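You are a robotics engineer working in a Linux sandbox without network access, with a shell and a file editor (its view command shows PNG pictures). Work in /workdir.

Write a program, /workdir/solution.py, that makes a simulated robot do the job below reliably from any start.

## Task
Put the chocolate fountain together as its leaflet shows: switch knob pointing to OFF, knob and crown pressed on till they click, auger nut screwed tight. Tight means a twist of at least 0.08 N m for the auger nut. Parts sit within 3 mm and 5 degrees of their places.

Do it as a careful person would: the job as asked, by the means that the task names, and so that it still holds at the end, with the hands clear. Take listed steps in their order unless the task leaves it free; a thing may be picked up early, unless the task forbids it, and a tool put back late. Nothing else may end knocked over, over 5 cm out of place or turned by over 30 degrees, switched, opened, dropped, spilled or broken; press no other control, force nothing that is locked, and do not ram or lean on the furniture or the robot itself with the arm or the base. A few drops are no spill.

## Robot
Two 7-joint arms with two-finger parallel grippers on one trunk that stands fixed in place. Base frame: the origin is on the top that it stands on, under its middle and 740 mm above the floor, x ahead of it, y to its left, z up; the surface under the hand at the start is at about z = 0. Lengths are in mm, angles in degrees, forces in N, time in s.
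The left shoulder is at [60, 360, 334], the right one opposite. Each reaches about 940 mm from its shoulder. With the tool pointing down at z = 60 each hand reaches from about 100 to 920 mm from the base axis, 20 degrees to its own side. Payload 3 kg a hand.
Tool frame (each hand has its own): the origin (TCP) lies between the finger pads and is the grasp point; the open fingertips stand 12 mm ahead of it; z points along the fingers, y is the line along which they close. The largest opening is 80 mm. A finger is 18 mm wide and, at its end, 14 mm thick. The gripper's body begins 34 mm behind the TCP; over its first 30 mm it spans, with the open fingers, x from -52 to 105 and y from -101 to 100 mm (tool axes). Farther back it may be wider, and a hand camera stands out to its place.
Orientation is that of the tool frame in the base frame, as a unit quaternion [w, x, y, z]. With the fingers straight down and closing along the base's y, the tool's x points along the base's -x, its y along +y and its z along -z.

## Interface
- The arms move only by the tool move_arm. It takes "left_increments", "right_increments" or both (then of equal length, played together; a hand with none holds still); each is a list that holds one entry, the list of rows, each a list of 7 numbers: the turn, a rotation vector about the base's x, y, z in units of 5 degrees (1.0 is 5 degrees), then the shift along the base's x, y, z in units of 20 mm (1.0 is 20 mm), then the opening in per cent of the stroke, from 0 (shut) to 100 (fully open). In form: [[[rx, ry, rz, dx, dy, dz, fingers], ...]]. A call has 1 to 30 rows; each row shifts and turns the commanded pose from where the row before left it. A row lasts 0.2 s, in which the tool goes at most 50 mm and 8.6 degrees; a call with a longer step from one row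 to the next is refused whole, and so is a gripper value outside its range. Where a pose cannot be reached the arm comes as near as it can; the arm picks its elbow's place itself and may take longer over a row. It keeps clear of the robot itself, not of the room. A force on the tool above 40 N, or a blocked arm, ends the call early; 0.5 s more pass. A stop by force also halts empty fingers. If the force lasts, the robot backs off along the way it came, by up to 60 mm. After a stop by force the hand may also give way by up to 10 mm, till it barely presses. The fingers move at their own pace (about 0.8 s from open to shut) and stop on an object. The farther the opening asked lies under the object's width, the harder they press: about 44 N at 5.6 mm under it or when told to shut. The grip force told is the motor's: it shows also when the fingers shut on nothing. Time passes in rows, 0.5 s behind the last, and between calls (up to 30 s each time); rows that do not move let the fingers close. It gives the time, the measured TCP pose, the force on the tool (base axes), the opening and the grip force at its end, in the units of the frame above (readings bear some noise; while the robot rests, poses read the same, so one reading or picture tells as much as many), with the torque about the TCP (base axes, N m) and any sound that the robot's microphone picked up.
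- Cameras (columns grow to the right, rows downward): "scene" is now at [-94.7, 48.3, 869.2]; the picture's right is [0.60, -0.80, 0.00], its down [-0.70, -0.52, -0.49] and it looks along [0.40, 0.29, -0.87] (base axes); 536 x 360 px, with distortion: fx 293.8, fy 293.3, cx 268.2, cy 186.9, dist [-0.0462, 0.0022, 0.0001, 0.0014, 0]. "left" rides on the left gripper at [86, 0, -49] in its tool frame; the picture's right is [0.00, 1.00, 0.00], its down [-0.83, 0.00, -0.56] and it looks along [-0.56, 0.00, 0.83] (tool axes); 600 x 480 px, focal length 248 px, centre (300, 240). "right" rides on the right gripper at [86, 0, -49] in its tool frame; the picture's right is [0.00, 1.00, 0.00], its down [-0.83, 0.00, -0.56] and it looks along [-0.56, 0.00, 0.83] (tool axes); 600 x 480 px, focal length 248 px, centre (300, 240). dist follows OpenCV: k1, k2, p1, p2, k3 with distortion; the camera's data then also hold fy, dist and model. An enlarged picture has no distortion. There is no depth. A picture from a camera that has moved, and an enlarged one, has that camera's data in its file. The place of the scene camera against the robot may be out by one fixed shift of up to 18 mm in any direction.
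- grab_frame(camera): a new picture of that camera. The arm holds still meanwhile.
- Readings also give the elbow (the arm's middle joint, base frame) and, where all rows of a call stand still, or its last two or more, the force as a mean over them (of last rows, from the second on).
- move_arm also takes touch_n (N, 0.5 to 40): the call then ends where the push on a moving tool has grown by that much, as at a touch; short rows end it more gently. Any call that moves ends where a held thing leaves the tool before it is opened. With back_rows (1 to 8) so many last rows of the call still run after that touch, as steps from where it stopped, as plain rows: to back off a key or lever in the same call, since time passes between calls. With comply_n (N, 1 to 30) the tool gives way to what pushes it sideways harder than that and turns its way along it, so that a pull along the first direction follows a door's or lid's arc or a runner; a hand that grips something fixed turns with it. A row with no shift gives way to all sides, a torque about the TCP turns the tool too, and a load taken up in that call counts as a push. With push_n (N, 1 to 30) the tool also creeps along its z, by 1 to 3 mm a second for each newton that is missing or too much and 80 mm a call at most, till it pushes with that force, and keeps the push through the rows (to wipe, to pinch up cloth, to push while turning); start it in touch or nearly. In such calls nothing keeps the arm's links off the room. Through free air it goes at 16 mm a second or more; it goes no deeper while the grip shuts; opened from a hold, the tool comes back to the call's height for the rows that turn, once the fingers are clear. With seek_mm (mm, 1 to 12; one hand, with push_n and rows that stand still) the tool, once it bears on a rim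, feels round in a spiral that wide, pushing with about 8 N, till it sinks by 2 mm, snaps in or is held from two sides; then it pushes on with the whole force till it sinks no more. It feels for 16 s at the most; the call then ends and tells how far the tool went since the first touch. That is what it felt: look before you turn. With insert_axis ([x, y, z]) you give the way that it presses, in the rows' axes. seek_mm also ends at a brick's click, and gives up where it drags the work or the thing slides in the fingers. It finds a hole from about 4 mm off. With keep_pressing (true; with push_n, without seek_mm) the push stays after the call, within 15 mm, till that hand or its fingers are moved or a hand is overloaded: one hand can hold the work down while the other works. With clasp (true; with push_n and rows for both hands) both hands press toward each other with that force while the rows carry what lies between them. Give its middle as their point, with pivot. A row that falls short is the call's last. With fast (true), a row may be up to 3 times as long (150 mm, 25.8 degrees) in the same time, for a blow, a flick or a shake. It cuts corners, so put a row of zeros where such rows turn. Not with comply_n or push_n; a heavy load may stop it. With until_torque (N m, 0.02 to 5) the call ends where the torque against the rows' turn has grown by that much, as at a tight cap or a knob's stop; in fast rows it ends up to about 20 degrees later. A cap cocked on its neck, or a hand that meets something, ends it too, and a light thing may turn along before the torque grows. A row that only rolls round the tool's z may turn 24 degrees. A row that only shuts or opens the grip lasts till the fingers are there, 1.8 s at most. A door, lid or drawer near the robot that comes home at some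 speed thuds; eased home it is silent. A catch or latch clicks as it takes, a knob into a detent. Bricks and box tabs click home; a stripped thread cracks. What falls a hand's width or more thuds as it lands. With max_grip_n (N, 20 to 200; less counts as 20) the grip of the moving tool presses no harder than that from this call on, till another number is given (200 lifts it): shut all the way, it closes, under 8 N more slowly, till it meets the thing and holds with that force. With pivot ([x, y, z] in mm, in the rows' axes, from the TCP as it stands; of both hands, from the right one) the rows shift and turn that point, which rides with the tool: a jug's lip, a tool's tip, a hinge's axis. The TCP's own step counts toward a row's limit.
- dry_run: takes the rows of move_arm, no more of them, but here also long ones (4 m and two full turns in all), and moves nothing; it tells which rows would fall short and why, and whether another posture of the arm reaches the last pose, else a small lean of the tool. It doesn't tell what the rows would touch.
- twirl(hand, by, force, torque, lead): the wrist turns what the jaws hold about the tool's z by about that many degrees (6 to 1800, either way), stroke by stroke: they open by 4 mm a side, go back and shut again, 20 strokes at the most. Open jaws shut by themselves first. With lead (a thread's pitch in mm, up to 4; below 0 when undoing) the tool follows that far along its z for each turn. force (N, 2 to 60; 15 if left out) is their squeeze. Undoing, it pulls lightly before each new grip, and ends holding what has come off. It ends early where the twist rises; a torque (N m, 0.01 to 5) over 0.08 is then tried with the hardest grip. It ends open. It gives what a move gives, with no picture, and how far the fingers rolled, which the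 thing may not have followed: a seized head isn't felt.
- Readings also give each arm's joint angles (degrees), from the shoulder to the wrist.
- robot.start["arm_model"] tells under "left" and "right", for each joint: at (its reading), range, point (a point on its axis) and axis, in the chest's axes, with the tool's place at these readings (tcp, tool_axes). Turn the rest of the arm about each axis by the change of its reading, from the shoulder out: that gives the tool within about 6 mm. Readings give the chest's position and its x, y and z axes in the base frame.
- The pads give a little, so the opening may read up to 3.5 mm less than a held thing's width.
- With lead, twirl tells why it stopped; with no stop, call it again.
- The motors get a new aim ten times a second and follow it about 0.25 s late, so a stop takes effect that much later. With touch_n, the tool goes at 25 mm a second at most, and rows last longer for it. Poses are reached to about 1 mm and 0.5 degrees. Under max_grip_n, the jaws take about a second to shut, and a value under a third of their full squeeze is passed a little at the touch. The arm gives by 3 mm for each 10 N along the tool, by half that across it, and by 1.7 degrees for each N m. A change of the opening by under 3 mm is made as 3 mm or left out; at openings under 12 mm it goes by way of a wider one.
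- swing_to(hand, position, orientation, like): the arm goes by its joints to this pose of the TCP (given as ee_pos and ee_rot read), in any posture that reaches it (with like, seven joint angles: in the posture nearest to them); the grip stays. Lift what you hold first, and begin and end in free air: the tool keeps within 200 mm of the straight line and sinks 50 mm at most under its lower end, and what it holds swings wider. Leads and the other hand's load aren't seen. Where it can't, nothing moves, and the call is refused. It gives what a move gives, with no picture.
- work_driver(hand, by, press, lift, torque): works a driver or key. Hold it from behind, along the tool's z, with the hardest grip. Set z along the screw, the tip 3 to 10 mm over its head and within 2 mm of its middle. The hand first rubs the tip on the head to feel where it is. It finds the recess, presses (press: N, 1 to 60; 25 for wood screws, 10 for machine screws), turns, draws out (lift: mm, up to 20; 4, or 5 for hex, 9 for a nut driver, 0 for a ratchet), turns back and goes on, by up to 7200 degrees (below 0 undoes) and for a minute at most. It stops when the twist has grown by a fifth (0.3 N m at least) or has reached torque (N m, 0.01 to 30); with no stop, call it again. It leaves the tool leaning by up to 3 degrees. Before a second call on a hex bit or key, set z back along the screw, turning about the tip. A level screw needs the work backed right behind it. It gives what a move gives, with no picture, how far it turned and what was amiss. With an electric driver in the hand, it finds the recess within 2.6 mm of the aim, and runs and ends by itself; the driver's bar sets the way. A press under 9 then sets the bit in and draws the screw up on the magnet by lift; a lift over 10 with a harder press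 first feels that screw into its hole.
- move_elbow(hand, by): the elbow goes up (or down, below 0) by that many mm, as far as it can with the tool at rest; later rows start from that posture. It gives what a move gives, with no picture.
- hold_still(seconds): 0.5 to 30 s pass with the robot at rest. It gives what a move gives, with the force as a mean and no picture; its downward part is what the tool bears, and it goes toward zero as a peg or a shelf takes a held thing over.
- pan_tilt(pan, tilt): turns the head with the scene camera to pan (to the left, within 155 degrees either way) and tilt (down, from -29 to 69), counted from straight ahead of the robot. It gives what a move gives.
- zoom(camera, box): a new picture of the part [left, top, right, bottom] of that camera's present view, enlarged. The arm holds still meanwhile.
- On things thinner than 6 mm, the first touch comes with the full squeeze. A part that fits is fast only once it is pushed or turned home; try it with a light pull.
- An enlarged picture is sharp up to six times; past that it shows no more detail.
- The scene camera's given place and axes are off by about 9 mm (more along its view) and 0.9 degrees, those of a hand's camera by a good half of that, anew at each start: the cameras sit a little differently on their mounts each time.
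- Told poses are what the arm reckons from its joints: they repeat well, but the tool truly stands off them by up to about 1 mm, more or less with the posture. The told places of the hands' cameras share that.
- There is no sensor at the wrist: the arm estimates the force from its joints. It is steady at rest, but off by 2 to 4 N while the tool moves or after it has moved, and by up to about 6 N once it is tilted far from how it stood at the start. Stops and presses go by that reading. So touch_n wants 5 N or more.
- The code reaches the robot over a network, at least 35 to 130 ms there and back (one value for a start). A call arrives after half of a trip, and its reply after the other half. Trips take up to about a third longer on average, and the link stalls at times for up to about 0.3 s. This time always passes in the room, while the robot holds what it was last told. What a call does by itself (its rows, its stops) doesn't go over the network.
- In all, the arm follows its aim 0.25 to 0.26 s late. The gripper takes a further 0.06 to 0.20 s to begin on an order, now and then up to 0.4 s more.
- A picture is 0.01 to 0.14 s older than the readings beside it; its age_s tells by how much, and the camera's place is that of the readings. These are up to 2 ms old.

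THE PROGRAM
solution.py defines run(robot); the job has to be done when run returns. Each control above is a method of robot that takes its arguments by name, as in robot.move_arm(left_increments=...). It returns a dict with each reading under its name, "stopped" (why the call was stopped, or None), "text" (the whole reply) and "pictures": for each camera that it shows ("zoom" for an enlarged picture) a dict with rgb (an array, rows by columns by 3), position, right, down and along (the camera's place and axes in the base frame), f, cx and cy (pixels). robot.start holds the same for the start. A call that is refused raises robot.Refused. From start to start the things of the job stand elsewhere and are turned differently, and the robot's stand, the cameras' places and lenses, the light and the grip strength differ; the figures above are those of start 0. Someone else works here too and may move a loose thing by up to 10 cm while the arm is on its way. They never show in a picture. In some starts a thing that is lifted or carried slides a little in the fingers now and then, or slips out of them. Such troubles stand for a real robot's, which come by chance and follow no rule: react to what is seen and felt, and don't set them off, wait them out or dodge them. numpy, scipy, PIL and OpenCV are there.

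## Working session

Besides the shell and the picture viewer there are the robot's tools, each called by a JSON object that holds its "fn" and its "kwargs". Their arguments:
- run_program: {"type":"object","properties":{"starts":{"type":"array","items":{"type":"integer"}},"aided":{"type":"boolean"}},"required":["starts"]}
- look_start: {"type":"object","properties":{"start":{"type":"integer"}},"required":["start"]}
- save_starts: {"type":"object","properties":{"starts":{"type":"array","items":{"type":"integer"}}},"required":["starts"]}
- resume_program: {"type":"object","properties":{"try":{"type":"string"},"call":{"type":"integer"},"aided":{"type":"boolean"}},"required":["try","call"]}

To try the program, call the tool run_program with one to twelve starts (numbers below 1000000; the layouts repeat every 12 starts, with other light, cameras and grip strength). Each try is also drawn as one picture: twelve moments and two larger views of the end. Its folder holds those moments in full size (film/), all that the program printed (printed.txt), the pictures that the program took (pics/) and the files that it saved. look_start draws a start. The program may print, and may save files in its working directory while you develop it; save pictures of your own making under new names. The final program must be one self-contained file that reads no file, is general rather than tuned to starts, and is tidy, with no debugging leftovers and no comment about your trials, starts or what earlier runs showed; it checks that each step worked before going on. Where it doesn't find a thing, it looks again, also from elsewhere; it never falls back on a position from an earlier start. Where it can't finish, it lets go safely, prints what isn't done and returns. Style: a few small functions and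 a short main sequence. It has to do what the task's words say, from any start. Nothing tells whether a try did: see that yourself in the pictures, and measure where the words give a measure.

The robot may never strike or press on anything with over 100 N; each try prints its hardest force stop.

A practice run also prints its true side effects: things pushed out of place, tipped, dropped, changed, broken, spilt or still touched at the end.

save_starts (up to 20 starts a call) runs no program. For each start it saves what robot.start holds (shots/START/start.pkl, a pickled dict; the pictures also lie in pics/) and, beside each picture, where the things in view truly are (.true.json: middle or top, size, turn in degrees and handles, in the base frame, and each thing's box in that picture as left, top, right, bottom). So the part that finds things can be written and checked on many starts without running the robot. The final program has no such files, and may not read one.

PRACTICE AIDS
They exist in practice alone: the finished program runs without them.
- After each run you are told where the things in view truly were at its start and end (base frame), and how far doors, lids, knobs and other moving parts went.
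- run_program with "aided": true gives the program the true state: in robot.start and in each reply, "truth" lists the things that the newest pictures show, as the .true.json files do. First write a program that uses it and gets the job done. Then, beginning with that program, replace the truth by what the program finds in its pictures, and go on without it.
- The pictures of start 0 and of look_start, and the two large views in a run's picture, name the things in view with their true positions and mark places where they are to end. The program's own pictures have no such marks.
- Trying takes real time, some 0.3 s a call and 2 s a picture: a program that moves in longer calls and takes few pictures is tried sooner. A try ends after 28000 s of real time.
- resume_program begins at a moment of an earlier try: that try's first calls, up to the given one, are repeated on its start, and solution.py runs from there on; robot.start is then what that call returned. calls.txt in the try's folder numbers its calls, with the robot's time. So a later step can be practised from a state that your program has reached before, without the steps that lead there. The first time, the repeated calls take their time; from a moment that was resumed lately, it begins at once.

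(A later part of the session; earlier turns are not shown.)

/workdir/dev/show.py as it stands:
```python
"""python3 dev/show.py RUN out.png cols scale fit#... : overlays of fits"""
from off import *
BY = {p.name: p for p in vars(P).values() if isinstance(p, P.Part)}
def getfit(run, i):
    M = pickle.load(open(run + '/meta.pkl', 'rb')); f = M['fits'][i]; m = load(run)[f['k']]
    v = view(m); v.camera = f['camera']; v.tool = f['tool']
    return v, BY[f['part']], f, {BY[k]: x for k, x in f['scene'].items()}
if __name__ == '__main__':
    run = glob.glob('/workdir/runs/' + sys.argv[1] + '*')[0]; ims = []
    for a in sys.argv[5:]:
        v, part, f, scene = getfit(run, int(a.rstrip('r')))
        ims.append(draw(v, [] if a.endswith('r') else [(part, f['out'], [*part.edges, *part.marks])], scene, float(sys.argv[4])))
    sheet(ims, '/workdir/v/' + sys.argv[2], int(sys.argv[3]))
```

```bash
cd /workdir; cat src/5_job.py
```

```text
# ---------------------------------------------------------------- finding the parts

PARKING = {'left': shift(200, 780, 350) @ pointing_down(60), 'right': shift(400, -260, 400) @ pointing_down(0)}
LOOKOUTS = [shift(325, y, 325) @ pointing_down(0, -20) for y in (270, 480, 720)]
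SLIDES = [5, 1.5, 7, 4, 14, 8], [6, 2, 13, 6, 14, 25]      # how far a part may slide in the fingers: a little, a lot
SPOTS = np.array(list(product(np.arange(-20, 490, 4.), np.arange(50, 1000, 4.), [0.])))


class Cell:
    """The robot, where the parts are known to be, and which of them are mounted."""

    def __init__(self, robot):
        self.robot, self.rng = robot, np.random.default_rng(0)
        self.left, self.right = Arm(robot, 'left'), Arm(robot, 'right')
        self.where, self.mounted, self.fastened = {}, [BASE, SHAFT], set()
        self.views, self.before = [], []        # the latest survey, and the first one of this step

    def room(self, ignore=()):
        """For each of the SPOTS, how far it is from the leaflets and the known parts."""
        return np.min([LEAFLETS[0] - SPOTS[:, 0]]
                      + [norm(SPOTS[:, :2] - apply(pose, np.array([[x, y, 0]]))[:, :2], axis=1) - outer
                         for part, pose in self.where.items() if part not in ignore
                         for x, y, _, _, outer, *_ in part.solids], 0)

    def seat(self, part):
        """Where a part belongs; the auger is keyed to the base's drive, which stands through the basin."""
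        place = self.where[part.onto][:3, 3] + [0, 0, part.seat[2] - part.onto.seat[2]]
        return shift(*place) @ turn(z=yaw_of(self.where[BASE if part is AUGER else part.onto]))

    def threaded(self, part):
        """Whether a loose part is somewhere on the way down to its seat."""
        return part.onto is not None and norm((self.where[part] - self.seat(part))[:2, 3]) < 15

    def lowered(self, part):
        """Whether a loose part is on its seat, or so near it that it may be pressed, screwed or tapped home."""
        rise = self.where[part][2, 3] - part.seat[2]
        return self.threaded(part) and abs(rise) < (25 if part in TIERS else part.snug + 2.5)

    def others(self, part):
        return {other: pose for other, pose in self.where.items() if other is not part}

    def scene(self, arm):
        """Everything that may hide an edge from this arm's camera."""
        return {**self.where, arm.part: arm.pose @ arm.held} if arm.part else self.where


def park(cell, arm):
    if norm((arm.pose - PARKING[arm.side])[:3, 3]) > 5:
        reach(cell, arm, [[PARKING[arm.side]]])


def overlook(cell, arm, point, heading):
    """Bring the hand to a point or above it, as upright as it can, heading that far from straight outward."""
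    outward = shift(*point) @ turn(z=np.degrees(np.arctan2(*(point - arm.points[0])[1::-1])))
    ways = list(product((0, 40, 80, 130), (0, 12, 24, 36, 48), (0, -30, 30, -60, 60)))
    reach(cell, arm, [[outward @ shift(z=z) @ turn(y=lean) @ pointing_down(heading + angle)] for z, lean, angle in ways],
          bias=np.abs(ways) @ [2, 3, 2])


def locate(cell, part, z=0.):
    """Find a standing part in the survey pictures; None if they do not show it."""
    spots = SPOTS[cell.room() > 0.6 * part.radius] + [0, 0, z]
    scores = scan(cell.views, part, spots)
    merit = [0.3, 0.7] @ np.sort(scores, 0)[-2:]
    best = merit.argmax()
    if merit[best] < 0.45:
        return None
    return fit([cell.views[scores[:, best].argmax()]], part, shift(*spots[best]), [4, 4, 0, 0, 0, 180],
               [2, 2, 0, 0, 0], cell.where)[0]


def survey(cell, spread=0.):
    """Look over the table and note what stands on it; `spread` varies the places to look from."""
    arm, views = cell.left, {}
    for index in (0, 1, 2) if arm.pose[1, 3] < 480 else (2, 1, 0):
        aside = shift(*spread * cell.rng.uniform([0, -70, 0], [60, 70, 70]))
        reach(cell, arm, [[aside @ LOOKOUTS[index] @ turn(z=spread * cell.rng.uniform(-25, 25))]])
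        views[index] = look(arm)
    known, cell.where, cell.views = cell.where, {}, [views[index] for index in range(3)]
    shown = BASIN if BASIN in cell.mounted else BASE
    pose = locate(cell, shown, shown.seat[2])
    if pose is None or shown in known and norm((pose - known[shown])[:2, 3]) < 15:
        cell.where = {part: known[part] for part in cell.mounted if part in known}
    elif shown is BASE:
        cell.where = {part: pose @ shift(*part.seat) for part in cell.mounted}
    else:
        cell.where = {part: shift(*(pose - known[BASIN])[:2, 3]) @ known[part] for part in cell.mounted}
    for part in (BASIN, LARGE, MEDIUM, SMALL, TOWER, STAND, CROWN, NUT, KNOB):
        if part not in cell.mounted and (pose := locate(cell, part)) is not None:
            cell.where[part] = pose
    if AUGER not in cell.mounted and STAND in cell.where:
        cell.where[AUGER] = cell.where[STAND] @ shift(z=12)


def newcomers(cell, part):
    """The places where the survey shows the most change since the step began."""
    points = np.concatenate([SPOTS + [0, 0, z] for z in range(12, 230, 8)])
    votes = []
    for old, new in zip(cell.before, cell.views):
        change = norm(np.array([new.tints - old.tints, new.tints]) * [0.35, 1.2, 1.2], axis=3).min(0).clip(0, 0.25)
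        change = cv2.GaussianBlur(cv2.erode(change, np.ones((3, 3))), (0, 0), 0.35 * part.size)
        pixels = new.project(points)
        votes.append(sample(change, pixels[:, None])[:, 0] * new.inside(pixels))
    merit = [0.1, 0.6, 0.3] @ np.sort(votes, 0) * (1 - points[:, 2] / 600)
    for _ in range(5):
        best = points[merit.argmax()]
        yield best
        merit[norm(points - best, axis=1) < 1.5 * part.size + 25] = 0


def rummage(cell, arm, part, hints):
    """Look closely, at these poses and wherever something has changed, for a part that may lie any way up."""
    middle, best, needed = shift(z=part.height / 2), None, 0.62
    for point in [*((pose @ middle)[:3, 3] for pose in hints if pose is not None), *newcomers(cell, part)]:
        views = []
        for heading in -90, 90:
            with suppress(OutOfReach):
                overlook(cell, arm, point + [0, 0, 50 + part.size], heading)
                views.append(look(arm, part, shift(*point) @ inv(middle), part.size))
        if views:
            pose, share = any_way_up(views, part, point, cell.others(part))
            if share > needed:
                best, needed = pose, share
            if share > 0.72:
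                break
    cell.where.pop(part, None)
    if best is not None:
        cell.where[part] = upright(best, best[2, 3]) if tilt_of(best) < 3 else best


def find(cell, arm, part):
    """Survey the table for a part; after a mishap, or if it does not show, search on."""
    last = cell.where.get(part)
    arm.fingers(80)
    survey(cell)
    if cell.before and part is not BASE:
        rummage(cell, arm, part, [last, cell.where.get(part)])
    cell.before = cell.before or cell.views
    for _ in range(2):
        if part not in cell.where:
            survey(cell, 1)
    if part not in cell.where:
        raise Stuck(f'the {part.name} is not to be seen')


def examine(cell, arm, part, ranges, leeway=(2, 2, 1, 0, 0)):
    """Measure a part's pose in an enlarged picture."""
    view = look(arm, part, cell.where[part], max(ranges[:3]) + 2)
    pose, share = fit([view], part, cell.where[part], ranges, leeway, cell.scene(arm))
    if share < 0.6:
        raise Stuck(f'the {part.name} is not where it was expected')
    cell.where[part] = pose
    return view


def calibrate(cell, arm):
    """Find how the camera truly sits on the hand: seen from all sides, the base must come out at one place."""
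    start, sightings = cell.where[BASE][:3, 3].copy(), []
    for height, heading in (110, -90), (110, 90), (230, 90), (230, -90):
        overlook(cell, arm, start + [0, 0, height], heading)
        view = examine(cell, arm, BASE, [25, 25, 20, 0, 0, 15], (9, 9, 9, 0, 0))
        sightings.append((view.told, inv(view.camera) @ cell.where[BASE]))

    def scatter(values):
        places = [(told @ nudges(values[:6]) @ local)[:3, 3] - [*values[6:], 0] for told, local in sightings]
        return np.r_[np.ravel(places), values[:3] / 60, values[3:6] / 3]

    result = least_squares(scatter, [0] * 6 + [*start[:2]])
    if np.abs(result.fun).max() > 2:
        raise Stuck('the base moved while the camera was being calibrated')
    arm.correction = nudges(result.x[:6])
    mean = np.mean([told @ arm.correction @ local for told, local in sightings], 0)
    cell.where[BASE] = shift(*result.x[6:]) @ turn(z=yaw_of(mean))


# ---------------------------------------------------------------- handling

@dataclass
class Grips:
    holds: np.ndarray       # poses of the tool in the part's frame
    costs: np.ndarray
    width: float            # of the part between the fingers


def approach(part, pose, grip):
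    """The tool clear of the part, above it if it stands and else drawn back, and the tool at this grip."""
    tool = pose @ grip
    if tilt_of(pose) < 5 and tilt_of(grip) > 120:
        return [shift(z=part.height - part.grip_z + 37) @ tool, tool]
    return [tool @ shift(z=-45), tool]


def lowest(cell, part, held):
    """The tool's pose with the part on its seat, or as near to it as the auger's tip lets the palm come."""
    tool = cell.seat(part) @ inv(held)
    if AUGER in cell.mounted:
        tool[2, 3] = max(tool[2, 3], cell.where[AUGER][2, 3] + AUGER.height + 2 - PALM)
    return tool


def feeds(cell, part, held):
    """For each way that the part fits: the tool drawn aside to see the seat, above the seat, and on it."""
    chains = []
    for angle in np.arange(0, 360, part.period or 30):
        above = shift(z=part.travel + 12) @ cell.seat(part) @ turn(z=angle) @ inv(held)
        aside = shift(*-(part.radius + 12) * (part is not BASIN) * above[:2, 0], 25) @ above
        chains.append([aside, above, shift(z=3) @ lowest(cell, part, held @ turn(z=-angle))])
    return chains


def beneath(cell, part):
    return [other for other in cell.mounted if other.seat[:2] == part.seat[:2]]


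def ring(part, lean):
    """Grips from all round a standing part, in its frame, with the hand leaning that far from its axis."""
    return [shift(z=part.grip_z) @ pointing_down(heading, -lean) @ shift(z=-lean / 11)
            for heading in range(0, 360, 60 if part is BASIN else 6 if lean > 40 else 15)]


def mounting_grips(cell, arm, part):
    """The grips by which the arm can mount a part, and what each costs."""
    holds, costs = [], []
    for lean in (lean for lean in (0, 8, 19, 31) if lean <= part.lean):
        grips = ring(part, lean)
        groups = [feeds(cell, part, inv(grip)) for grip in (grips if part.period else grips[:1])]
        holds += grips
        costs += [*np.full(len(grips), 1.5 * lean) + 2 * least_costs(cell, arm, groups, [part, *beneath(cell, part)])]
    return Grips(np.array(holds)[np.isfinite(costs)], np.array(costs)[np.isfinite(costs)], part.width)


def moving_grips(part):
    """The grips by which a standing part may be moved."""
    leans = (0, 8) if part is BASIN else (0, 8, 19, 31, 41, 48, 55)
    holds, costs = zip(*((grip, 1.5 * lean) for lean in leans for grip in ring(part, lean)))
    return Grips(np.array(holds), np.array(costs), part.width)


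def rescuing_grips(part, pose, handle):
    """The grips from above on one handle of a part that lies anyhow; best those by which it can be stood up."""
    uphill = np.degrees(np.arctan2(pose[2, 1], pose[2, 0]))
    tools = pose @ handle.holds(uphill + np.arange(0, 360, 18), np.arange(-180, 180, 7.5))
    tools = tools[tools[:, 2, 2] < -0.3]
    tips = np.array(list(product((-9, 9), (-handle.width / 2 - 20, handle.width / 2 + 20), [12])))
    lifts = np.maximum(0, 2 - apply(tools, tips)[..., 2].min(1))
    tools[:, 2, 3] += lifts
    holds, hand = inv(pose) @ tools, np.r_[HAND, finger_balls(handle.width + 12)]
    balls = apply(holds, hand[:, :3])
    free = (part.distances(np.eye(4), balls).min(2) > hand[:, 3]).all(1) & (lifts < 8)
    heights = np.dstack([balls[..., 2], norm(balls[..., :2], axis=2)]) @ polar(1, part.steady) - hand[:, 3]
    stands = heights[:, :len(HAND)].min(1) > 10
    costs = 1.5 * np.degrees(np.arccos(-holds[:, 2, 2].clip(-1, 1))) + 150 * ~stands + 5 * lifts
    return Grips(holds[free], costs[free], handle.width)


def hover(cell, arm, part, grips):
    """Bring the open hand over a part and, if it stands, look closely; returns the grip that the hand is set for."""
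    arm.fingers(grips.width + 12)
    z = cell.where[part][2, 3]
    for turned in (15,) if part is BASE else (180, 15) if part.period else (0,):
        chains = [approach(part, cell.where[part], grip) for grip in grips.holds]
        grip = grips.holds[reach(cell, arm, chains, [part], grips.costs)]
        if tilt_of(cell.where[part]) > 1:
            break
        examine(cell, arm, part, [10, 10, 0, 0, 0, turned])
        cell.where[part][2, 3] = z
    return grip


def grasp(cell, arm, part, grips):
    """Grip a part in the best of these ways."""
    grip = hover(cell, arm, part, grips)
    clear, tool = approach(part, cell.where[part], grip)
    arm.move(clear)
    if arm.move(tool, speed=25, touch_n=7)['stopped']:
        if norm(difference(arm.pose, tool)[0]) > 5:
            raise Stuck(f'the fingers met something beside the {part.name}')
        arm.move(arm.aim @ shift(z=-1), speed=10)
    arm.fingers(0)
    if abs(arm.gap - grips.width + 1) > 3.5:
        raise Stuck(f'the fingers did not close on the {part.name}')
    arm.part, arm.held, arm.clicked = part, inv(arm.aim) @ cell.where[part], False


def pick(cell, arm, part, grips):
    """Grip a part and lift it free."""
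    grasp(cell, arm, part, grips)
    rise, pose = part.height - part.grip_z + 37, cell.where[part]
    if cell.threaded(part):
        rise = part.seat[2] + part.travel + 20 - pose[2, 3]
    elif BASIN in cell.mounted and norm((pose - cell.where[BASIN])[:2, 3]) < BASIN.radius + part.radius:
        rise = max(rise, BASIN.seat[2] + BASIN.height + 15 + (resting(part, pose) - pose)[2, 3])
    del cell.where[part]
    arm.move(*[shift(z=rise) @ arm.aim] * 2, speed=40)


def pick_anyhow(cell, arm, part):
    """Pick a part up by the first of its handles that the hand can get at, if there is one."""
    pose = cell.where[part]
    choices = [moving_grips(part)] * int(tilt_of(pose) < 30)
    for grips in choices + [rescuing_grips(part, pose, handle) for handle in part.handles]:
        with suppress(OutOfReach):
            return pick(cell, arm, part, grips)


def rake(cell, arm, part):
    """Push a part that the hand cannot get at toward open table, with the fingers shut."""
    rims, room = apply(cell.where[part], part.rims), cell.room([part])
    merit = np.minimum(room, 140) - 0.5 * np.maximum(0, 330 - norm(SPOTS[:, :2] - arm.points[0, :2], axis=1))
    middle, strokes, costs = rims.mean(0), [], []
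    for angle, length in product(range(0, 360, 15), (50, 110)):
        way = turn(z=angle)[:3, 0]
        swept = rims + np.linspace(15, length, 6)[:, None, None] * way
        if gaps_to(cell.others(part), swept).min() > 1 and swept[-1, :, 0].max() < max(LEAFLETS[0], *rims[:, 0]):
            start = shift(*(middle - (np.max((middle - rims) @ way) + 21) * way)[:2], 17)
            strokes += [[shift(*step * way) @ start @ pointing_down(heading, lean) for step in (0, length / 2, length + 8)]
                        for heading, lean in product(range(0, 360, 30), (15, 0, -20, -40))]
            costs += [-4 * merit[norm(SPOTS - middle - length * way, axis=1).argmin()]] * 48
    arm.fingers(0)
    costs += least_costs(cell, arm, [[stroke[1:]] for stroke in strokes], [part])
    start, _, end = strokes[reach(cell, arm, [[shift(z=60) @ start, start] for start, *_ in strokes], bias=costs)]
    if not arm.move(start, speed=25, touch_n=7)['stopped']:
        arm.move(end, speed=25, touch_n=12)
    cell.where[part] = shift(*(arm.pose - start)[:2, 3]) @ cell.where[part]
    arm.move(shift(z=60) @ arm.aim, speed=50)


def swings(arm):
    """The ways that the held part may have swung round: about the pads, and flat onto a wall between them."""
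    walls = [handle for handle in arm.part.handles if handle.radius and abs(handle.width - arm.gap) < 5]
    helds = inv(walls[0].holds([0], [0])) if walls else [arm.held]
    helds = [turn(y=angle) @ held for held in helds for angle in range(-180, 180, 20)]
    return [held for held in helds if apply(held, arm.part.rims)[:, 2].min() > -PALM - 15]


def check_hold(arm):
    """Measure how the part sits in the fingers."""
    def measured(held, ranges):
        return fit([view], part, view.tool @ held, ranges, [2, 1, 2, 1, 3], {}, inv(held))

    part = arm.part
    view = look(arm, part, arm.pose @ arm.held, 8)
    near, far = (measured(arm.held, ranges) for ranges in SLIDES)
    pose, share = far if far[1] > near[1] + 0.04 else near
    if share < 0.66:
        view = look(arm)
        pose, share = max((measured(held, [8, 5, 10, 10, 14, 10]) for held in swings(arm)), key=lambda found: found[1])
    if share < 0.66:
        raise Stuck(f'the {part.name} is not to be seen in the fingers')
    arm.held = inv(view.tool) @ pose


def release(cell, arm):
    """Open the fingers and draw them up."""
    part, arm.part = arm.part, None
    cell.where[part] = arm.pose @ arm.held
    arm.fingers(min(80, arm.gap + 13))
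    arm.move(approach(part, arm.aim @ arm.held, inv(arm.held))[0], speed=50)


def free_spots(cell, arm, part):
    """Some bare places on the table with room for the part and the hand, the handiest first."""
    bare = np.min([view.off_tint(SPOTS, part.radius + 8, 0, 0, 0, 0).max(1) for view in cell.views], 0) < 0.3
    room = np.minimum(cell.room(), SPOTS[:, 1] - NEIGHBOUR[0] - 100) - part.radius
    own, builder = (norm(SPOTS[:, :2] - each.points[0, :2], axis=1) for each in (arm, cell.left))
    merit = np.minimum(room, 50) - 0.1 * np.abs(builder - 420) - 0.3 * np.maximum(0, 320 - builder)
    spots, open_ = [], bare & (room > 10) & (builder > 150 + part.radius) & (own < 820)
    while open_.any() and len(spots) < 12:
        spots.append(SPOTS[open_][merit[open_].argmax()])
        open_ &= norm(SPOTS - spots[-1], axis=1) > 45
    return spots


def set_down(cell, arm, tilts):
    """Put the held part on a free spot where it can be gripped well, at the first of these tilts that will do."""
    part, grip, lying = arm.part, inv(arm.held), tilts[0] > 45
    places = [shift(*spot) @ turn(z=angle) for spot in free_spots(cell, arm, part) for angle in range(0, 360, 30)]
    axis = np.cross(grip[:3, 2], [0, 0, -1])
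    tipped = [resting(part, turn(*tilt * axis / (norm(axis) + 1e-9))) for tilt in tilts]
    rest = tipped[0] if lying else np.eye(4)
    later = rescuing_grips(part, rest, part.handles[0]) if lying else mounting_grips(cell, cell.left, part)
    some = np.argsort(later.costs)[::len(later.costs) // 25 + 1]
    groups = [[[tool] for tool in place @ rest @ later.holds[some]] for place in places]
    costs = least_costs(cell, cell.left, groups, [part], np.tile(later.costs[some], len(places))).clip(0, 800)
    costs = np.repeat(costs.reshape(-1, 12).min(1), 12) if part.period < 360 and not lying else costs
    poses = [shift(z=3) @ place @ pose for pose in tipped for place in places]
    chains = [[shift(z=40) @ pose @ grip, *approach(part, pose, grip)[::-1]] for pose in poses]
    index = reach(cell, arm, chains, bias=np.add.outer(20 * np.array(tilts), costs + np.arange(len(places)) / 2).ravel())
    if not arm.move(shift(z=9) @ chains[index][1], speed=25, touch_n=8)['stopped']:
        arm.move(shift(z=-6) @ chains[index][1], speed=8, touch_n=6)
    release(cell, arm)
    cell.where[part] = shift(z=-3) @ poses[index]


def hand_over(cell, giver, taker):
    """Turn the held part's top toward the other hand and let that take it."""
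    part, grips = giver.part, moving_grips(giver.part)
    stages = [shift(x, y, 350) @ turn(z=heading) @ turn(y=tilt)
              for x, y, heading, tilt in product((320, 420), (0, 100), (-120, -90, -60), (60, 75, 90, 105))]
    costs = least_costs(cell, taker, [[[tool] for tool in stage @ ring(part, 8)[::2]] for stage in stages])
    tools = np.array([stage @ turn(z=angle) @ inv(giver.held) for stage in stages for angle in range(0, 360, 20)])
    reach(cell, giver, [[tool, tool @ shift(z=-60)] for tool in tools], bias=np.repeat(2 * costs, 18) + 80 * tools[:, 2, 2])
    check_hold(giver)
    cell.where[part] = giver.pose @ giver.held
    try:
        grasp(cell, taker, part, grips)
    finally:
        del cell.where[part]
    giver.part = None
    giver.fingers(giver.gap + 10)
    giver.move(giver.aim @ shift(z=-60), speed=40)
    park(cell, giver)


def stand(cell, arm):
    """Stand the held part on the table, as upright as the hand can get it, so that it rights itself."""
    tilts = tilt_of(turn(x=180) @ arm.held) - np.array([90, 75, 63, 58, 54, 48, 40, 25, 20])
    set_down(cell, arm, [0, *tilts[(tilts > 0) & (tilts < arm.part.steady)]])


def empty_hands(cell):
    """Put down what is held: standing if that can be done, else on its side, else by way of the other hand."""
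    left, right = cell.left, cell.right
    if left.part:
        with suppress(OutOfReach):
            stand(cell, left)
    if left.part in (AUGER, TOWER, NUT):
        with suppress(OutOfReach):
            set_down(cell, left, [90, 100])
    if left.part:
        hand_over(cell, left, right)
    if right.part:
        stand(cell, right)
    park(cell, right)


def fetch(cell, arm, part):
    """Get a part into the hand; one that cannot be gripped fit for mounting is first put down in a better way."""
    grips = mounting_grips(cell, arm, part)
    for _ in range(5):
        with suppress(OutOfReach):
            return pick(cell, arm, part, grips)
        pick_anyhow(cell, arm, part)
        if raked := not arm.part:
            rake(cell, arm, part)
        empty_hands(cell)
        if raked or tilt_of(cell.where[part]) > 1:
            find(cell, arm, part)
    raise OutOfReach(f'the hand cannot get a good grip on the {part.name}')


def make_room(cell, arm):
    """Slide the base outward if it stands too near the arm for an upright hand."""
    start = cell.where[BASE][:3, 3]
    reach_out = norm(SPOTS[:, :2] - arm.points[0, :2], axis=1)
    if norm(start[:2] - arm.points[0, :2]) > 315:
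        return
    crowding = 5 * np.maximum(0, 335 - reach_out) + 3 * np.maximum(0, 95 - cell.room([BASE, SHAFT]))
    slide = shift(*SPOTS[np.argmin(norm(SPOTS - start, axis=1) + crowding)] - start)
    grips = moving_grips(BASE)
    grips.costs += least_costs(cell, arm, [[[slide @ tool]] for tool in cell.where[BASE] @ grips.holds], [BASE])
    grasp(cell, arm, BASE, grips)
    arm.move(slide @ arm.aim, speed=25)
    release(cell, arm)
    calibrate(cell, arm)


# ---------------------------------------------------------------- mounting

def lower(arm, goal):
    """Go gently down to this pose, feeling for the way in if something is met; tells whether it got there."""
    arm.move(shift(z=-2) @ goal, speed=14, touch_n=12)
    if arm.pose[2, 3] > goal[2, 3]:
        arm.move(arm.aim, arm.aim, push_n=9, seek_mm=2, insert_axis=[0, 0, -1])
        arm.aim = arm.pose
        arm.move(shift(*(arm.pose - goal)[:2, 3], -2) @ goal, speed=14, touch_n=12)
    return arm.pose[2, 3] < goal[2, 3]


def feed(cell, arm):
    """Line the held part up with its seat and lower it till it is free no more; tells whether it went on."""
    part = arm.part
    check_hold(arm)
    index = reach(cell, arm, feeds(cell, part, arm.held), beneath(cell, part))
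    if part is not BASIN:       # which hides its seat
        examine(cell, arm, part.onto, [6, 6, 0, 0, 0, 15 * (part.onto is BASIN)])
    arm.move(*[feeds(cell, part, arm.held)[index][1]] * 2, speed=60)
    check_hold(arm)
    if part is NUT and (tilt_of(turn(x=180) @ arm.held) > 3 or norm(arm.held[:2, 3]) > 2.5):
        raise Stuck('the auger nut is askew in the fingers')
    _, above, goal = feeds(cell, part, arm.held)[index]
    arm.move(*[shift(z=-9) @ above] * 2, speed=30)
    if not (went_on := lower(arm, shift(z=part.snug) @ goal)):
        arm.move(above, speed=30)
    return went_on


def press(arm):
    """Push the held part down till it clicks; tells whether it did."""
    start, rest = arm.aim, arm.force[2]
    while not arm.clicked and arm.force[2] - rest < 33 and arm.aim[2, 3] > start[2, 3] - 20:
        arm.move(shift(z=-1.2) @ arm.aim, speed=6)
    arm.move(shift(z=max(0, arm.force[2] - rest) / 3.3) @ arm.aim, speed=10)
    return arm.clicked


def screw(arm):
    """Turn the held nut down; tells whether it became tight."""
    arm.move(shift(z=-5) @ arm.aim, speed=4, touch_n=5)
    for _ in range(6):
        reply = arm.read(arm.robot.twirl(hand=arm.side, by=1800, force=20, torque=0.13, lead=1))
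        arm.aim = arm.pose
        if 'twist' in (reply['stopped'] or ''):
            return True
    return False


def point(cell, arm):
    """Turn the held knob on its shaft till it points to OFF, which is away from the basin."""
    knob = arm.aim @ arm.held
    arm.move(knob @ turn(z=-yaw_of(inv(cell.seat(KNOB)) @ knob)) @ inv(arm.held), speed=15)


def fasten(cell, arm):
    """Press or screw the held part home if it needs that, and let go of it."""
    part = arm.part
    if part.snug and part not in cell.fastened and (screw if part is NUT else press)(arm):
        cell.fastened.add(part)
    if part is KNOB:
        point(cell, arm)
    release(cell, arm)
    if part.snug and part not in cell.fastened:
        raise Stuck(f'the {part.name} is not fast')


def tap(cell, arm, part):
    """Free a tier that has jammed on the tower by a touch on the high side of its skirt."""
    high = np.degrees(np.arctan2(*-cell.where[part][1::-1, 2]))
    rise = cell.where[part][2, 3] - part.seat[2] + 0.8 * part.radius * np.sin(np.radians(tilt_of(cell.where[part])))
    ways = list(product(range(-60, 61, 20), (15, 30, 45), (0, 90, 180, 270)))
    ends = [shift(*cell.seat(part)[:3, 3]) @ turn(z=high + angle) @ shift(0.8 * part.radius, 0, 10) @ turn(y=lean)
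            @ pointing_down(heading) @ shift(z=-15) for angle, lean, heading in ways]
    arm.fingers(0)
    index = reach(cell, arm, [[shift(z=rise + 20) @ end, end] for end in ends], [part], np.abs(ways) @ [2, 0, 0])
    start = arm.aim
    arm.move(ends[index], speed=15, touch_n=7)
    arm.move(start, speed=40)


def seated(cell, arm, part):
    """See whether the part sits on its seat."""
    seat = cell.seat(part)
    cell.where[part] = seat @ turn(z=yaw_of(cell.where[part]) - yaw_of(seat))
    examine(cell, arm, part, [4, 4, 25, 12, 12, 0] if part in TIERS else [3, 3, 6, 0, 0, 10], (2, 2, 3, 1, 1))
    offset, spin = difference(seat, cell.where[part])
    return norm(offset) < 2.7 and tilt_of(cell.where[part]) < 3 and (part is not KNOB or abs(spin[2]) < 4)


def verify(cell, arm, part):
    """Note the part as mounted once it is seen on its seat, if need be from other sides."""
    for heading in (None, 90, -90, 60, -60):
        if heading:
            arm.fingers(80)
            overlook(cell, arm, cell.seat(part)[:3, 3] + [0, 0, part.height + part.travel], heading)
        with suppress(Stuck):
            if seated(cell, arm, part):
                cell.where[part] = upright(cell.where[part], part.seat[2])
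                return cell.mounted.append(part)
            if part in TIERS and heading:
                tap(cell, arm, part)
    raise Stuck(f'the {part.name} does not sit right')


def install(cell, arm, part):
    """Mount a part, going on from wherever it is; what is on its seat already is never pulled off."""
    empty_hands(cell)
    if part in cell.fastened:
        cell.where[part] = cell.seat(part)
    else:
        find(cell, arm, part)
    if not cell.lowered(part):
        if part is BASIN:
            hover(cell, arm, BASE, moving_grips(BASE))
        fetch(cell, arm, part)
        if not any(feed(cell, arm) for _ in range(3)):
            raise Stuck(f'the {part.name} does not go on')
    elif part.snug:
        grasp(cell, arm, part, mounting_grips(cell, arm, part))
    if arm.part:
        fasten(cell, arm)
    verify(cell, arm, part)


def prepare(cell, arm, part):
    find(cell, arm, part)
    calibrate(cell, arm)
    make_room(cell, arm)
    cell.where[SHAFT] = cell.where[BASE] @ shift(*SHAFT.seat)


def persist(cell, step, part):
    """Do a step; after a mishap, get the hand clear and try again."""
    arm, cell.before = cell.left, []
    for tries_left in reversed(range(6)):
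        try:
            return step(cell, arm, part)
        except (Stuck, cell.robot.Refused) as trouble:
            print(f'Trouble: {trouble}.')
            if not tries_left:
                raise
        if not arm.part:
            arm.fingers(max(arm.opening, min(80, arm.gap + 13)))
        arm.move(shift(z=30) @ arm.aim, speed=50)


def withdraw(cell):
    """Put down whatever is still held, if need be right where it is, and get the hands clear."""
    with suppress(Stuck):
        empty_hands(cell)
    for arm in cell.left, cell.right:
        if arm.part:
            arm.move(shift(z=-arm.aim[2, 3]) @ arm.aim, speed=20, touch_n=6)
            release(cell, arm)
        park(cell, arm)


def run(robot):
    cell = Cell(robot)
    try:
        park(cell, cell.right)
        persist(cell, prepare, BASE)
        for part in STEPS:
            persist(cell, install, part)
    except (Stuck, robot.Refused):
        print('Not done:', ', '.join(part.name for part in STEPS if part not in cell.mounted))
    with suppress(Stuck, robot.Refused):
        withdraw(cell)
```

```bash
cd /workdir; cat dev/x7.py; cat dev/dbg.py | head -80; cat dev/log.sh; ls runs | tail -30; cat dev/t39.py
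```

```text
_run, _Cell = run, Cell


def run(robot):
    global Cell
    cell = begin(robot)
    Cell = lambda robot: cell
    try:
        _run(robot)
    except Exception:
        traceback.print_exc()
    finish(cell)
    open('log.txt', 'w').write(''.join(LOG))
    sys.stdout.write(''.join(l for l in LOG if l.startswith(('Trouble', 'Not done', 't ')))[-600:])


import sys
LOG = []


def print(*a):
    LOG.append(' '.join(map(str, a)) + '\n')


# ================================================================ development hooks
import pickle, time, traceback, os
np.set_printoptions(precision=2, suppress=True, linewidth=190)


class Rec:
    """Counts calls, remembers truth and picture metadata."""

    quiet = False

    def __init__(s, robot, n=0):
        s.real, s.n, s.start, s.Refused, s.T, s.meta, s.last, s.t = robot, n, robot.start, robot.Refused, {}, [], robot.start, 0
        s.note(robot.start)

    def note(s, rep):
        t = rep.get('truth') or []
        for thing in (t['things'] if isinstance(t, dict) else t):
            s.T[thing['name']] = thing
        s.t = rep.get('t', s.t)

    def __getattr__(s, name):
        def call(**kw):
            try:
                rep = getattr(s.real, name)(**kw)
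            except s.Refused as e:
                if not s.quiet: print(f'[{s.n}] {name} REFUSED {e}', np.round(kw.get('position', [])), np.round(kw.get('like', [])))
                raise
            s.n += 1
            s.note(rep)
            if name == 'dry_run' and 'short' in rep['text']:
                print(rep['text'][:400])
            if 'left_ee_pos' in rep:
                s.last = rep
            if rep.get('pictures'):
                s.meta.append(dict(n=s.n, side=kw.get('camera'), key=list(rep['pictures'])[0], truth=rep.get('truth'),
                                   gap={k: s.last[k + '_finger_gap'] for k in ('left', 'right')}))
            extra = {k: v for k, v in rep.items() if k not in s.start and k not in ('truth', 'pictures', 'taken')
                     and not any(w in k for w in ('mean force', 'joints allow', 'of its own', 'times', 'stops so far'))}
            if name != 'dry_run' and (rep.get('stopped') or extra or name == 'twirl'):
                extra = {k: v for k, v in extra.items() if not k.startswith('stopped')}
                print(f'[{s.n}] t={s.t} {name} stopped={str(rep.get("stopped")).replace("the force on the tool changed by as much as was asked", "TOUCH").split("; the commanded")[0]} z={rep.get("left_ee_pos")} F={rep.get("left_wrist_force")} gap={rep.get("left_finger_gap")} {extra}')
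            return rep
        return call


def true_pose(rec, part):
    t = rec.T[{'base': 'fountain base', 'basin': 'steel basin'}.get(part.name, part.name)]
    x, y, z = t['centre']
    if part is BASE:
        return shift(x, y) @ turn(z=t['yaw'] - 90) @ shift(-27.5)
    return shift(x, y, t['foot_top_z'][0]) @ turn(z=t['yaw'] - 90) @ shift(9. * (part is TOWER))


REC = None
_fit = fit
FITS = []


def fit(views, part, pose, ranges, leeway, scene, pivot=np.eye(4)):
    t0, view = time.time(), views[0]
    out, share = _fit(views, part, pose, ranges, leeway, scene, pivot)
    if QUIET: return out, share
    d, r = difference(pose, out)
    FITS.append(dict(k=len(REC.meta) - 1, part=part.name, pose=pose, out=out, ranges=ranges, leeway=leeway, pivot=pivot,
                     scene={p.name: v for p, v in scene.items()}, camera=view.camera, tool=view.tool, share=share))
    if view.focal > 249 or pivot[2, 2] < 0:
        inhand = pivot[2, 2] < 0
        h = inv(view.tool) @ out
        print(f'[{REC.n}] t={REC.t} fit#{len(FITS) - 1} {part.name}{" HELD" if inhand else ""} at {out[:3, 3]} yaw {yaw_of(out):.1f} tilt {tilt_of(out):.1f} '
              f'moved {d} {r} share {share:.2f} ({time.time() - t0:.1f}s)')
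    return out, share


_reach = reach


_route = route
GOAL = [None]
#!/bin/bash
# compact view of a run's prints
d=$(ls -d /workdir/runs/$1* | head -1)
cat $d/log.txt $d/printed.txt 2>/dev/null | grep -v "^left\|^right\|^chest\|^head" | grep -v "${2:-reach \[\|=== check}" | cut -c1-200
042_start68
042_start69
042_start70
042_start71
042_start72
042_start73
042_start74
042_start75
042_start76
042_start77
042_start78
042_start79
043_start73
044_start68
045_start68
046_start68
047_start72
048_start72
049_start80
049_start81
049_start82
049_start83
049_start84
049_start85
049_start86
049_start87
049_start88
049_start89
049_start90
049_start91
# swung in-hand fits
from show import *
from itertools import product
ims = []
for r, i in [a.split(':') for a in sys.argv[1:]]:
    v, part, f, scene = getfit('/workdir/runs/' + r, int(i)); held0 = inv(v.tool) @ f['pose']; t0 = time.time()
    arm = types.SimpleNamespace(part=part, held=held0, gap=v.gap); print('gap', v.gap, len(P.swings(arm)))
    res = sorted(((*P.fit([v], part, v.tool @ held, [8, 5, 10, 10, 14, 10], [2, 1, 2, 1, 3], {}, inv(held))[::-1],) for held in P.swings(arm)), key=lambda e: -e[0])
    print(r, i, part.name, round(time.time() - t0), [(round(float(s), 2), len(v.outline(part, p, part.edges, {})[0]), (inv(v.tool) @ p)[:3, 2].round(1).tolist()) for s, p in res[:4]])
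    ims.append(cv2.resize(draw(v, [(part, res[0][1], [*part.edges, *part.marks])]), (400, 320), interpolation=cv2.INTER_AREA))
sheet(ims, '/workdir/v/a.png', 4)
```

```bash
cd /workdir; sed -n 80,200p dev/dbg.py; cat dev/x10.py; cat dev/t20.py | head -70
```

```text
GOAL = [None]
ALL_REACH = False


def route(cell, arm, goal):
    GOAL[0] = goal
    way = _route(cell, arm, goal)
    if way is None:
        print('   no route to', goal.round())
    return way


def reach(cell, arm, options, ignore=(), bias=0.):
    t0 = time.time()
    i = _reach(cell, arm, options, ignore, bias)
    d, r = difference(arm.aim, arm.pose)
    if len(options[0]) > 1 or ALL_REACH:
        print(f'[{REC.n}] t={REC.t} reach {arm.pose[:3, 3].round()} lean {180 - tilt_of(arm.pose):.0f} q {arm.joints.round()} plan-q {(GOAL[0] - arm.joints).round()} err {norm(d):.1f}/{norm(r):.1f} ({time.time() - t0:.1f}s)')
    return i


BY_NAME = {p.name: p for p in list(globals().values()) if isinstance(p, Part)}


def checkpoint(cell, tag):
    arms = {a.side: {k: (v.name if isinstance(v, Part) else v) for k, v in vars(a).items() if k != 'robot'} for a in (cell.left, cell.right)}
    start = {k: v for k, v in REC.start.items() if k != 'truth'}
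    state = dict(arms=arms, where={p.name: v for p, v in cell.where.items()}, mounted=[p.name for p in cell.mounted],
                 views=[{k: (x.astype(np.float16) if getattr(x, 'ndim', 0) == 3 else x) for k, x in vars(v).items() if k not in ('distances', 'image')} | dict(image=np.zeros((480, 600), bool)) for v in cell.views], start=start, T=REC.T, n=REC.n)
    pickle.dump(state, open(f'ck_{tag}.pkl', 'wb'))
    print(f'=== checkpoint {tag} after call {REC.n} t={REC.t}')


def begin(robot, path=None):
    global REC
    REC = Rec(robot)
    if path is None:
        return Cell(REC)
    state = pickle.load(open(path, 'rb'))
    REC.start, REC.T, REC.n = state['start'], state['T'], state['n']
    cell = Cell(REC)
    for a in (cell.left, cell.right):
        vars(a).update(state['arms'][a.side])
        a.part = BY_NAME.get(a.part)
    cell.where = {BY_NAME[k]: v for k, v in state['where'].items()}
    cell.mounted = [BY_NAME[k] for k in state['mounted']]
    for v in state['views']:
        view = View.__new__(View)
        vars(view).update({k: (x.astype(np.float32) if getattr(x, 'ndim', 0) == 3 else x) for k, x in v.items()})
        cell.views.append(view)
    return cell


def finish(cell):
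    print('t', REC.t, 'calls', REC.n)
    pickle.dump(dict(meta=REC.meta, fits=FITS, searches=SEARCHES, mount={a.side: a.mount for a in (cell.left, cell.right)},
                     cal={a.side: a.correction for a in (cell.left, cell.right)}), open('meta.pkl', 'wb'))


def tell(part):
    t = REC.T.get({'base': 'fountain base', 'basin': 'steel basin'}.get(part.name, part.name))
    if t: print('TRUE', part.name, t['centre'], t['foot_top_z'], 'yaw', t['yaw'], 'tilt', t['tilt'])


_feed = feed
CKS = True


def feed(cell, arm):
    if CKS: checkpoint(cell, arm.part.name.replace(' ', '_') + '_held')
    ok = _feed(cell, arm)
    print('   fed' if ok else 'Trouble: BLOCKED', arm.part.name, (arm.pose @ arm.held - cell.seat(arm.part))[:3, 3], arm.force)
    if CKS and arm.part in (CROWN, NUT): checkpoint(cell, arm.part.name.replace(' ', '_') + '_fed')
    return ok


_verify = verify


def verify(cell, arm, part):
    try:
        _verify(cell, arm, part)
    finally:
        tell(part)
    checkpoint(cell, part.name.replace(' ', '_') + '_done')


_find = find


def find(cell, arm, wanted):
    try:
        _find(cell, arm, wanted)
    finally:
        tell(wanted)
        print('   survey:', {p.name: cell.where[p][:2, 3].round().astype(int).tolist() for p in (BASE, wanted) if p in cell.where}, 'missing', [p.name for p in STEPS if p not in cell.where])


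QUIET = False
_any, _new = any_way_up, newcomers
SEARCHES = []


def any_way_up(views, part, point, scene):
    global QUIET
    t0, QUIET = time.time(), True
    pose, share = _any(views, part, point, scene)
    QUIET = False
    SEARCHES.append(dict(kind='close', k=len(REC.meta) - len(views), n=len(views), part=part.name, point=point, scene={p.name: v for p, v in scene.items()}, out=pose, share=share))
    print(f'[{REC.n}] t={REC.t} any_way_up {part.name} from {point} middle {(pose @ shift(z=part.height / 2))[:3, 3]} axis {pose[:3, 2]} tilt {tilt_of(pose):.0f} share {share:.2f} ({time.time() - t0:.0f}s)')
    tell(part)
    return pose, share


def newcomers(cell, part):
    SEARCHES.append(dict(kind='wide', k=len(REC.meta) - 3, before=[v.k for v in cell.before], now=[v.k for v in cell.views], part=part.name, scene={p.name: v for p, v in cell.where.items()}))
    tell(part)
    return _new(cell, part)


_look = look


# practice only: lets go of the load at a random point of a carry, to exercise the recovery
_move, DROPPED = Arm.move, set()


def move(self, *path, speed=120., **options):
    if not hasattr(self, 'dice'):
        self.dice = np.random.default_rng(int(REC.start['pictures']['left']['rgb'].sum()))
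        self.first = FIRST[self.dice.integers(len(FIRST))]
    part = self.part
    if part in STEPS[self.first:] and part.name in WHICH and np.ndim(speed) == 1 and part not in DROPPED:
        relay = abs(180 - tilt_of(self.pose)) > part.lean + 3
        if not relay or self.dice.uniform() < 0.5:
            DROPPED.add(part)
            rows = self.rows(path, speed)
            k = int(self.dice.integers(1, min(27, len(rows) - 1)))
            rows = rows[:k] + [r[:6] + [(part.width + 10) / 0.8] for r in rows[k:k + 3]]
            reply = self.read(self.robot.move_arm(left_increments=[rows]))
            print(f'INJECTED drop of {part.name} at row {k}: part near {(self.pose @ self.held)[:3, 3].round()} heard {reply.get("heard")}')
            self.aim, self.part, self.opening = self.pose, None, part.width + 10
            raise Stuck(f'the {part.name} slipped out of the fingers')
    return _move(self, *path, speed=speed, **options)


Arm.move = move
FIRST = [0, 0, 2, 3, 4, 7]
WHICH = [p.name for p in STEPS]
# planner-only walk through the job on the true layouts
from mock import *
from prog import *
import prog
names = {'base': 'fountain base', 'basin': 'steel basin'}
def tp(T, part):
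    t = T[names.get(part.name, part.name)]; x, y, z = t['centre']
    if part is BASE: return shift(x, y) @ turn(z=t['yaw'] - 90) @ shift(-27.5)
    return shift(x, y, t['foot_top_z'][0]) @ turn(z=t['yaw'] - 90)
import glob, pickle
def full_truth(k):
    T = truth(k)
    run = {0: '009_start0'}.get(k, f'010_start{k + 12}')
    m = pickle.load(open(f'/workdir/runs/{run}/meta.pkl', 'rb'))
    m = m['meta'] if isinstance(m, dict) else m
    for e in m[:3]:
        t = e.get('truth') or []
        for thing in (t['things'] if isinstance(t, dict) else t): T.setdefault(thing['name'], thing)
    return T
prog.examine = lambda *a, **k: None
prog.check_hold = lambda *a: None
prog.free_spots = lambda cell, arm, part: [s for s in (np.array(v, float) for v in ([80, 780, 0], [20, 760, 0], [130, 750, 0], [60, 850, 0], [140, 850, 0]))
        if cell.room()[norm(SPOTS - s, axis=1).argmin()] > part.radius + 30]
def fingers(s, o, **k):
    s.gap = s.opening - 13 if o == 0 else o; s.opening = o
Arm.fingers = fingers
_reach = prog.reach
LOG = []
def reach(cell, arm, options, *a, **k):
    i = _reach(cell, arm, options, *a, **k); LOG.append(f'{180 - tilt_of(arm.pose):.0f}/{arm.joints[3]:.0f}'); return i
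prog.reach = reach
if __name__ == '__main__':
  for k in map(int, sys.argv[1:]):
    r = Mock(k); r.verbose = False; r.state['stopped'] = None; c = Cell(r); T = full_truth(k); arm = c.left
    for part in (BASE, *STEPS):
        c.where[part] = tp(T, part)
    c.where[SHAFT] = c.where[BASE] @ shift(*SHAFT.seat); c.where[STAND] = c.where[AUGER] @ shift(z=-12)
    park(c, c.right); reach(c, arm, [[LOOKOUTS[0]]])
    print(k, 'base r', norm(c.where[BASE][:2, 3] - [60, 360]).round())
    prog.calibrate = lambda *a: None; arm.next_gap = 31; make_room(c, arm); c.where[SHAFT] = c.where[BASE] @ shift(*SHAFT.seat); print('   base', c.where[BASE][:3, 3], LOG)
    for part in STEPS:
        t0 = time.time(); LOG.clear(); arm.next_gap = part.width - 1
        try:
            fetch(c, arm, part); feed(c, arm); release(c, arm)
        except Stuck as e:
            LOG.append('FAIL ' + str(e)); arm.part = None
        c.where[part] = c.seat(part); c.mounted.append(part)
        print('  ', part.name, LOG, f'{time.time() - t0:.0f}s', flush=True)
        reach(c, arm, [[LOOKOUTS[1]]])
```

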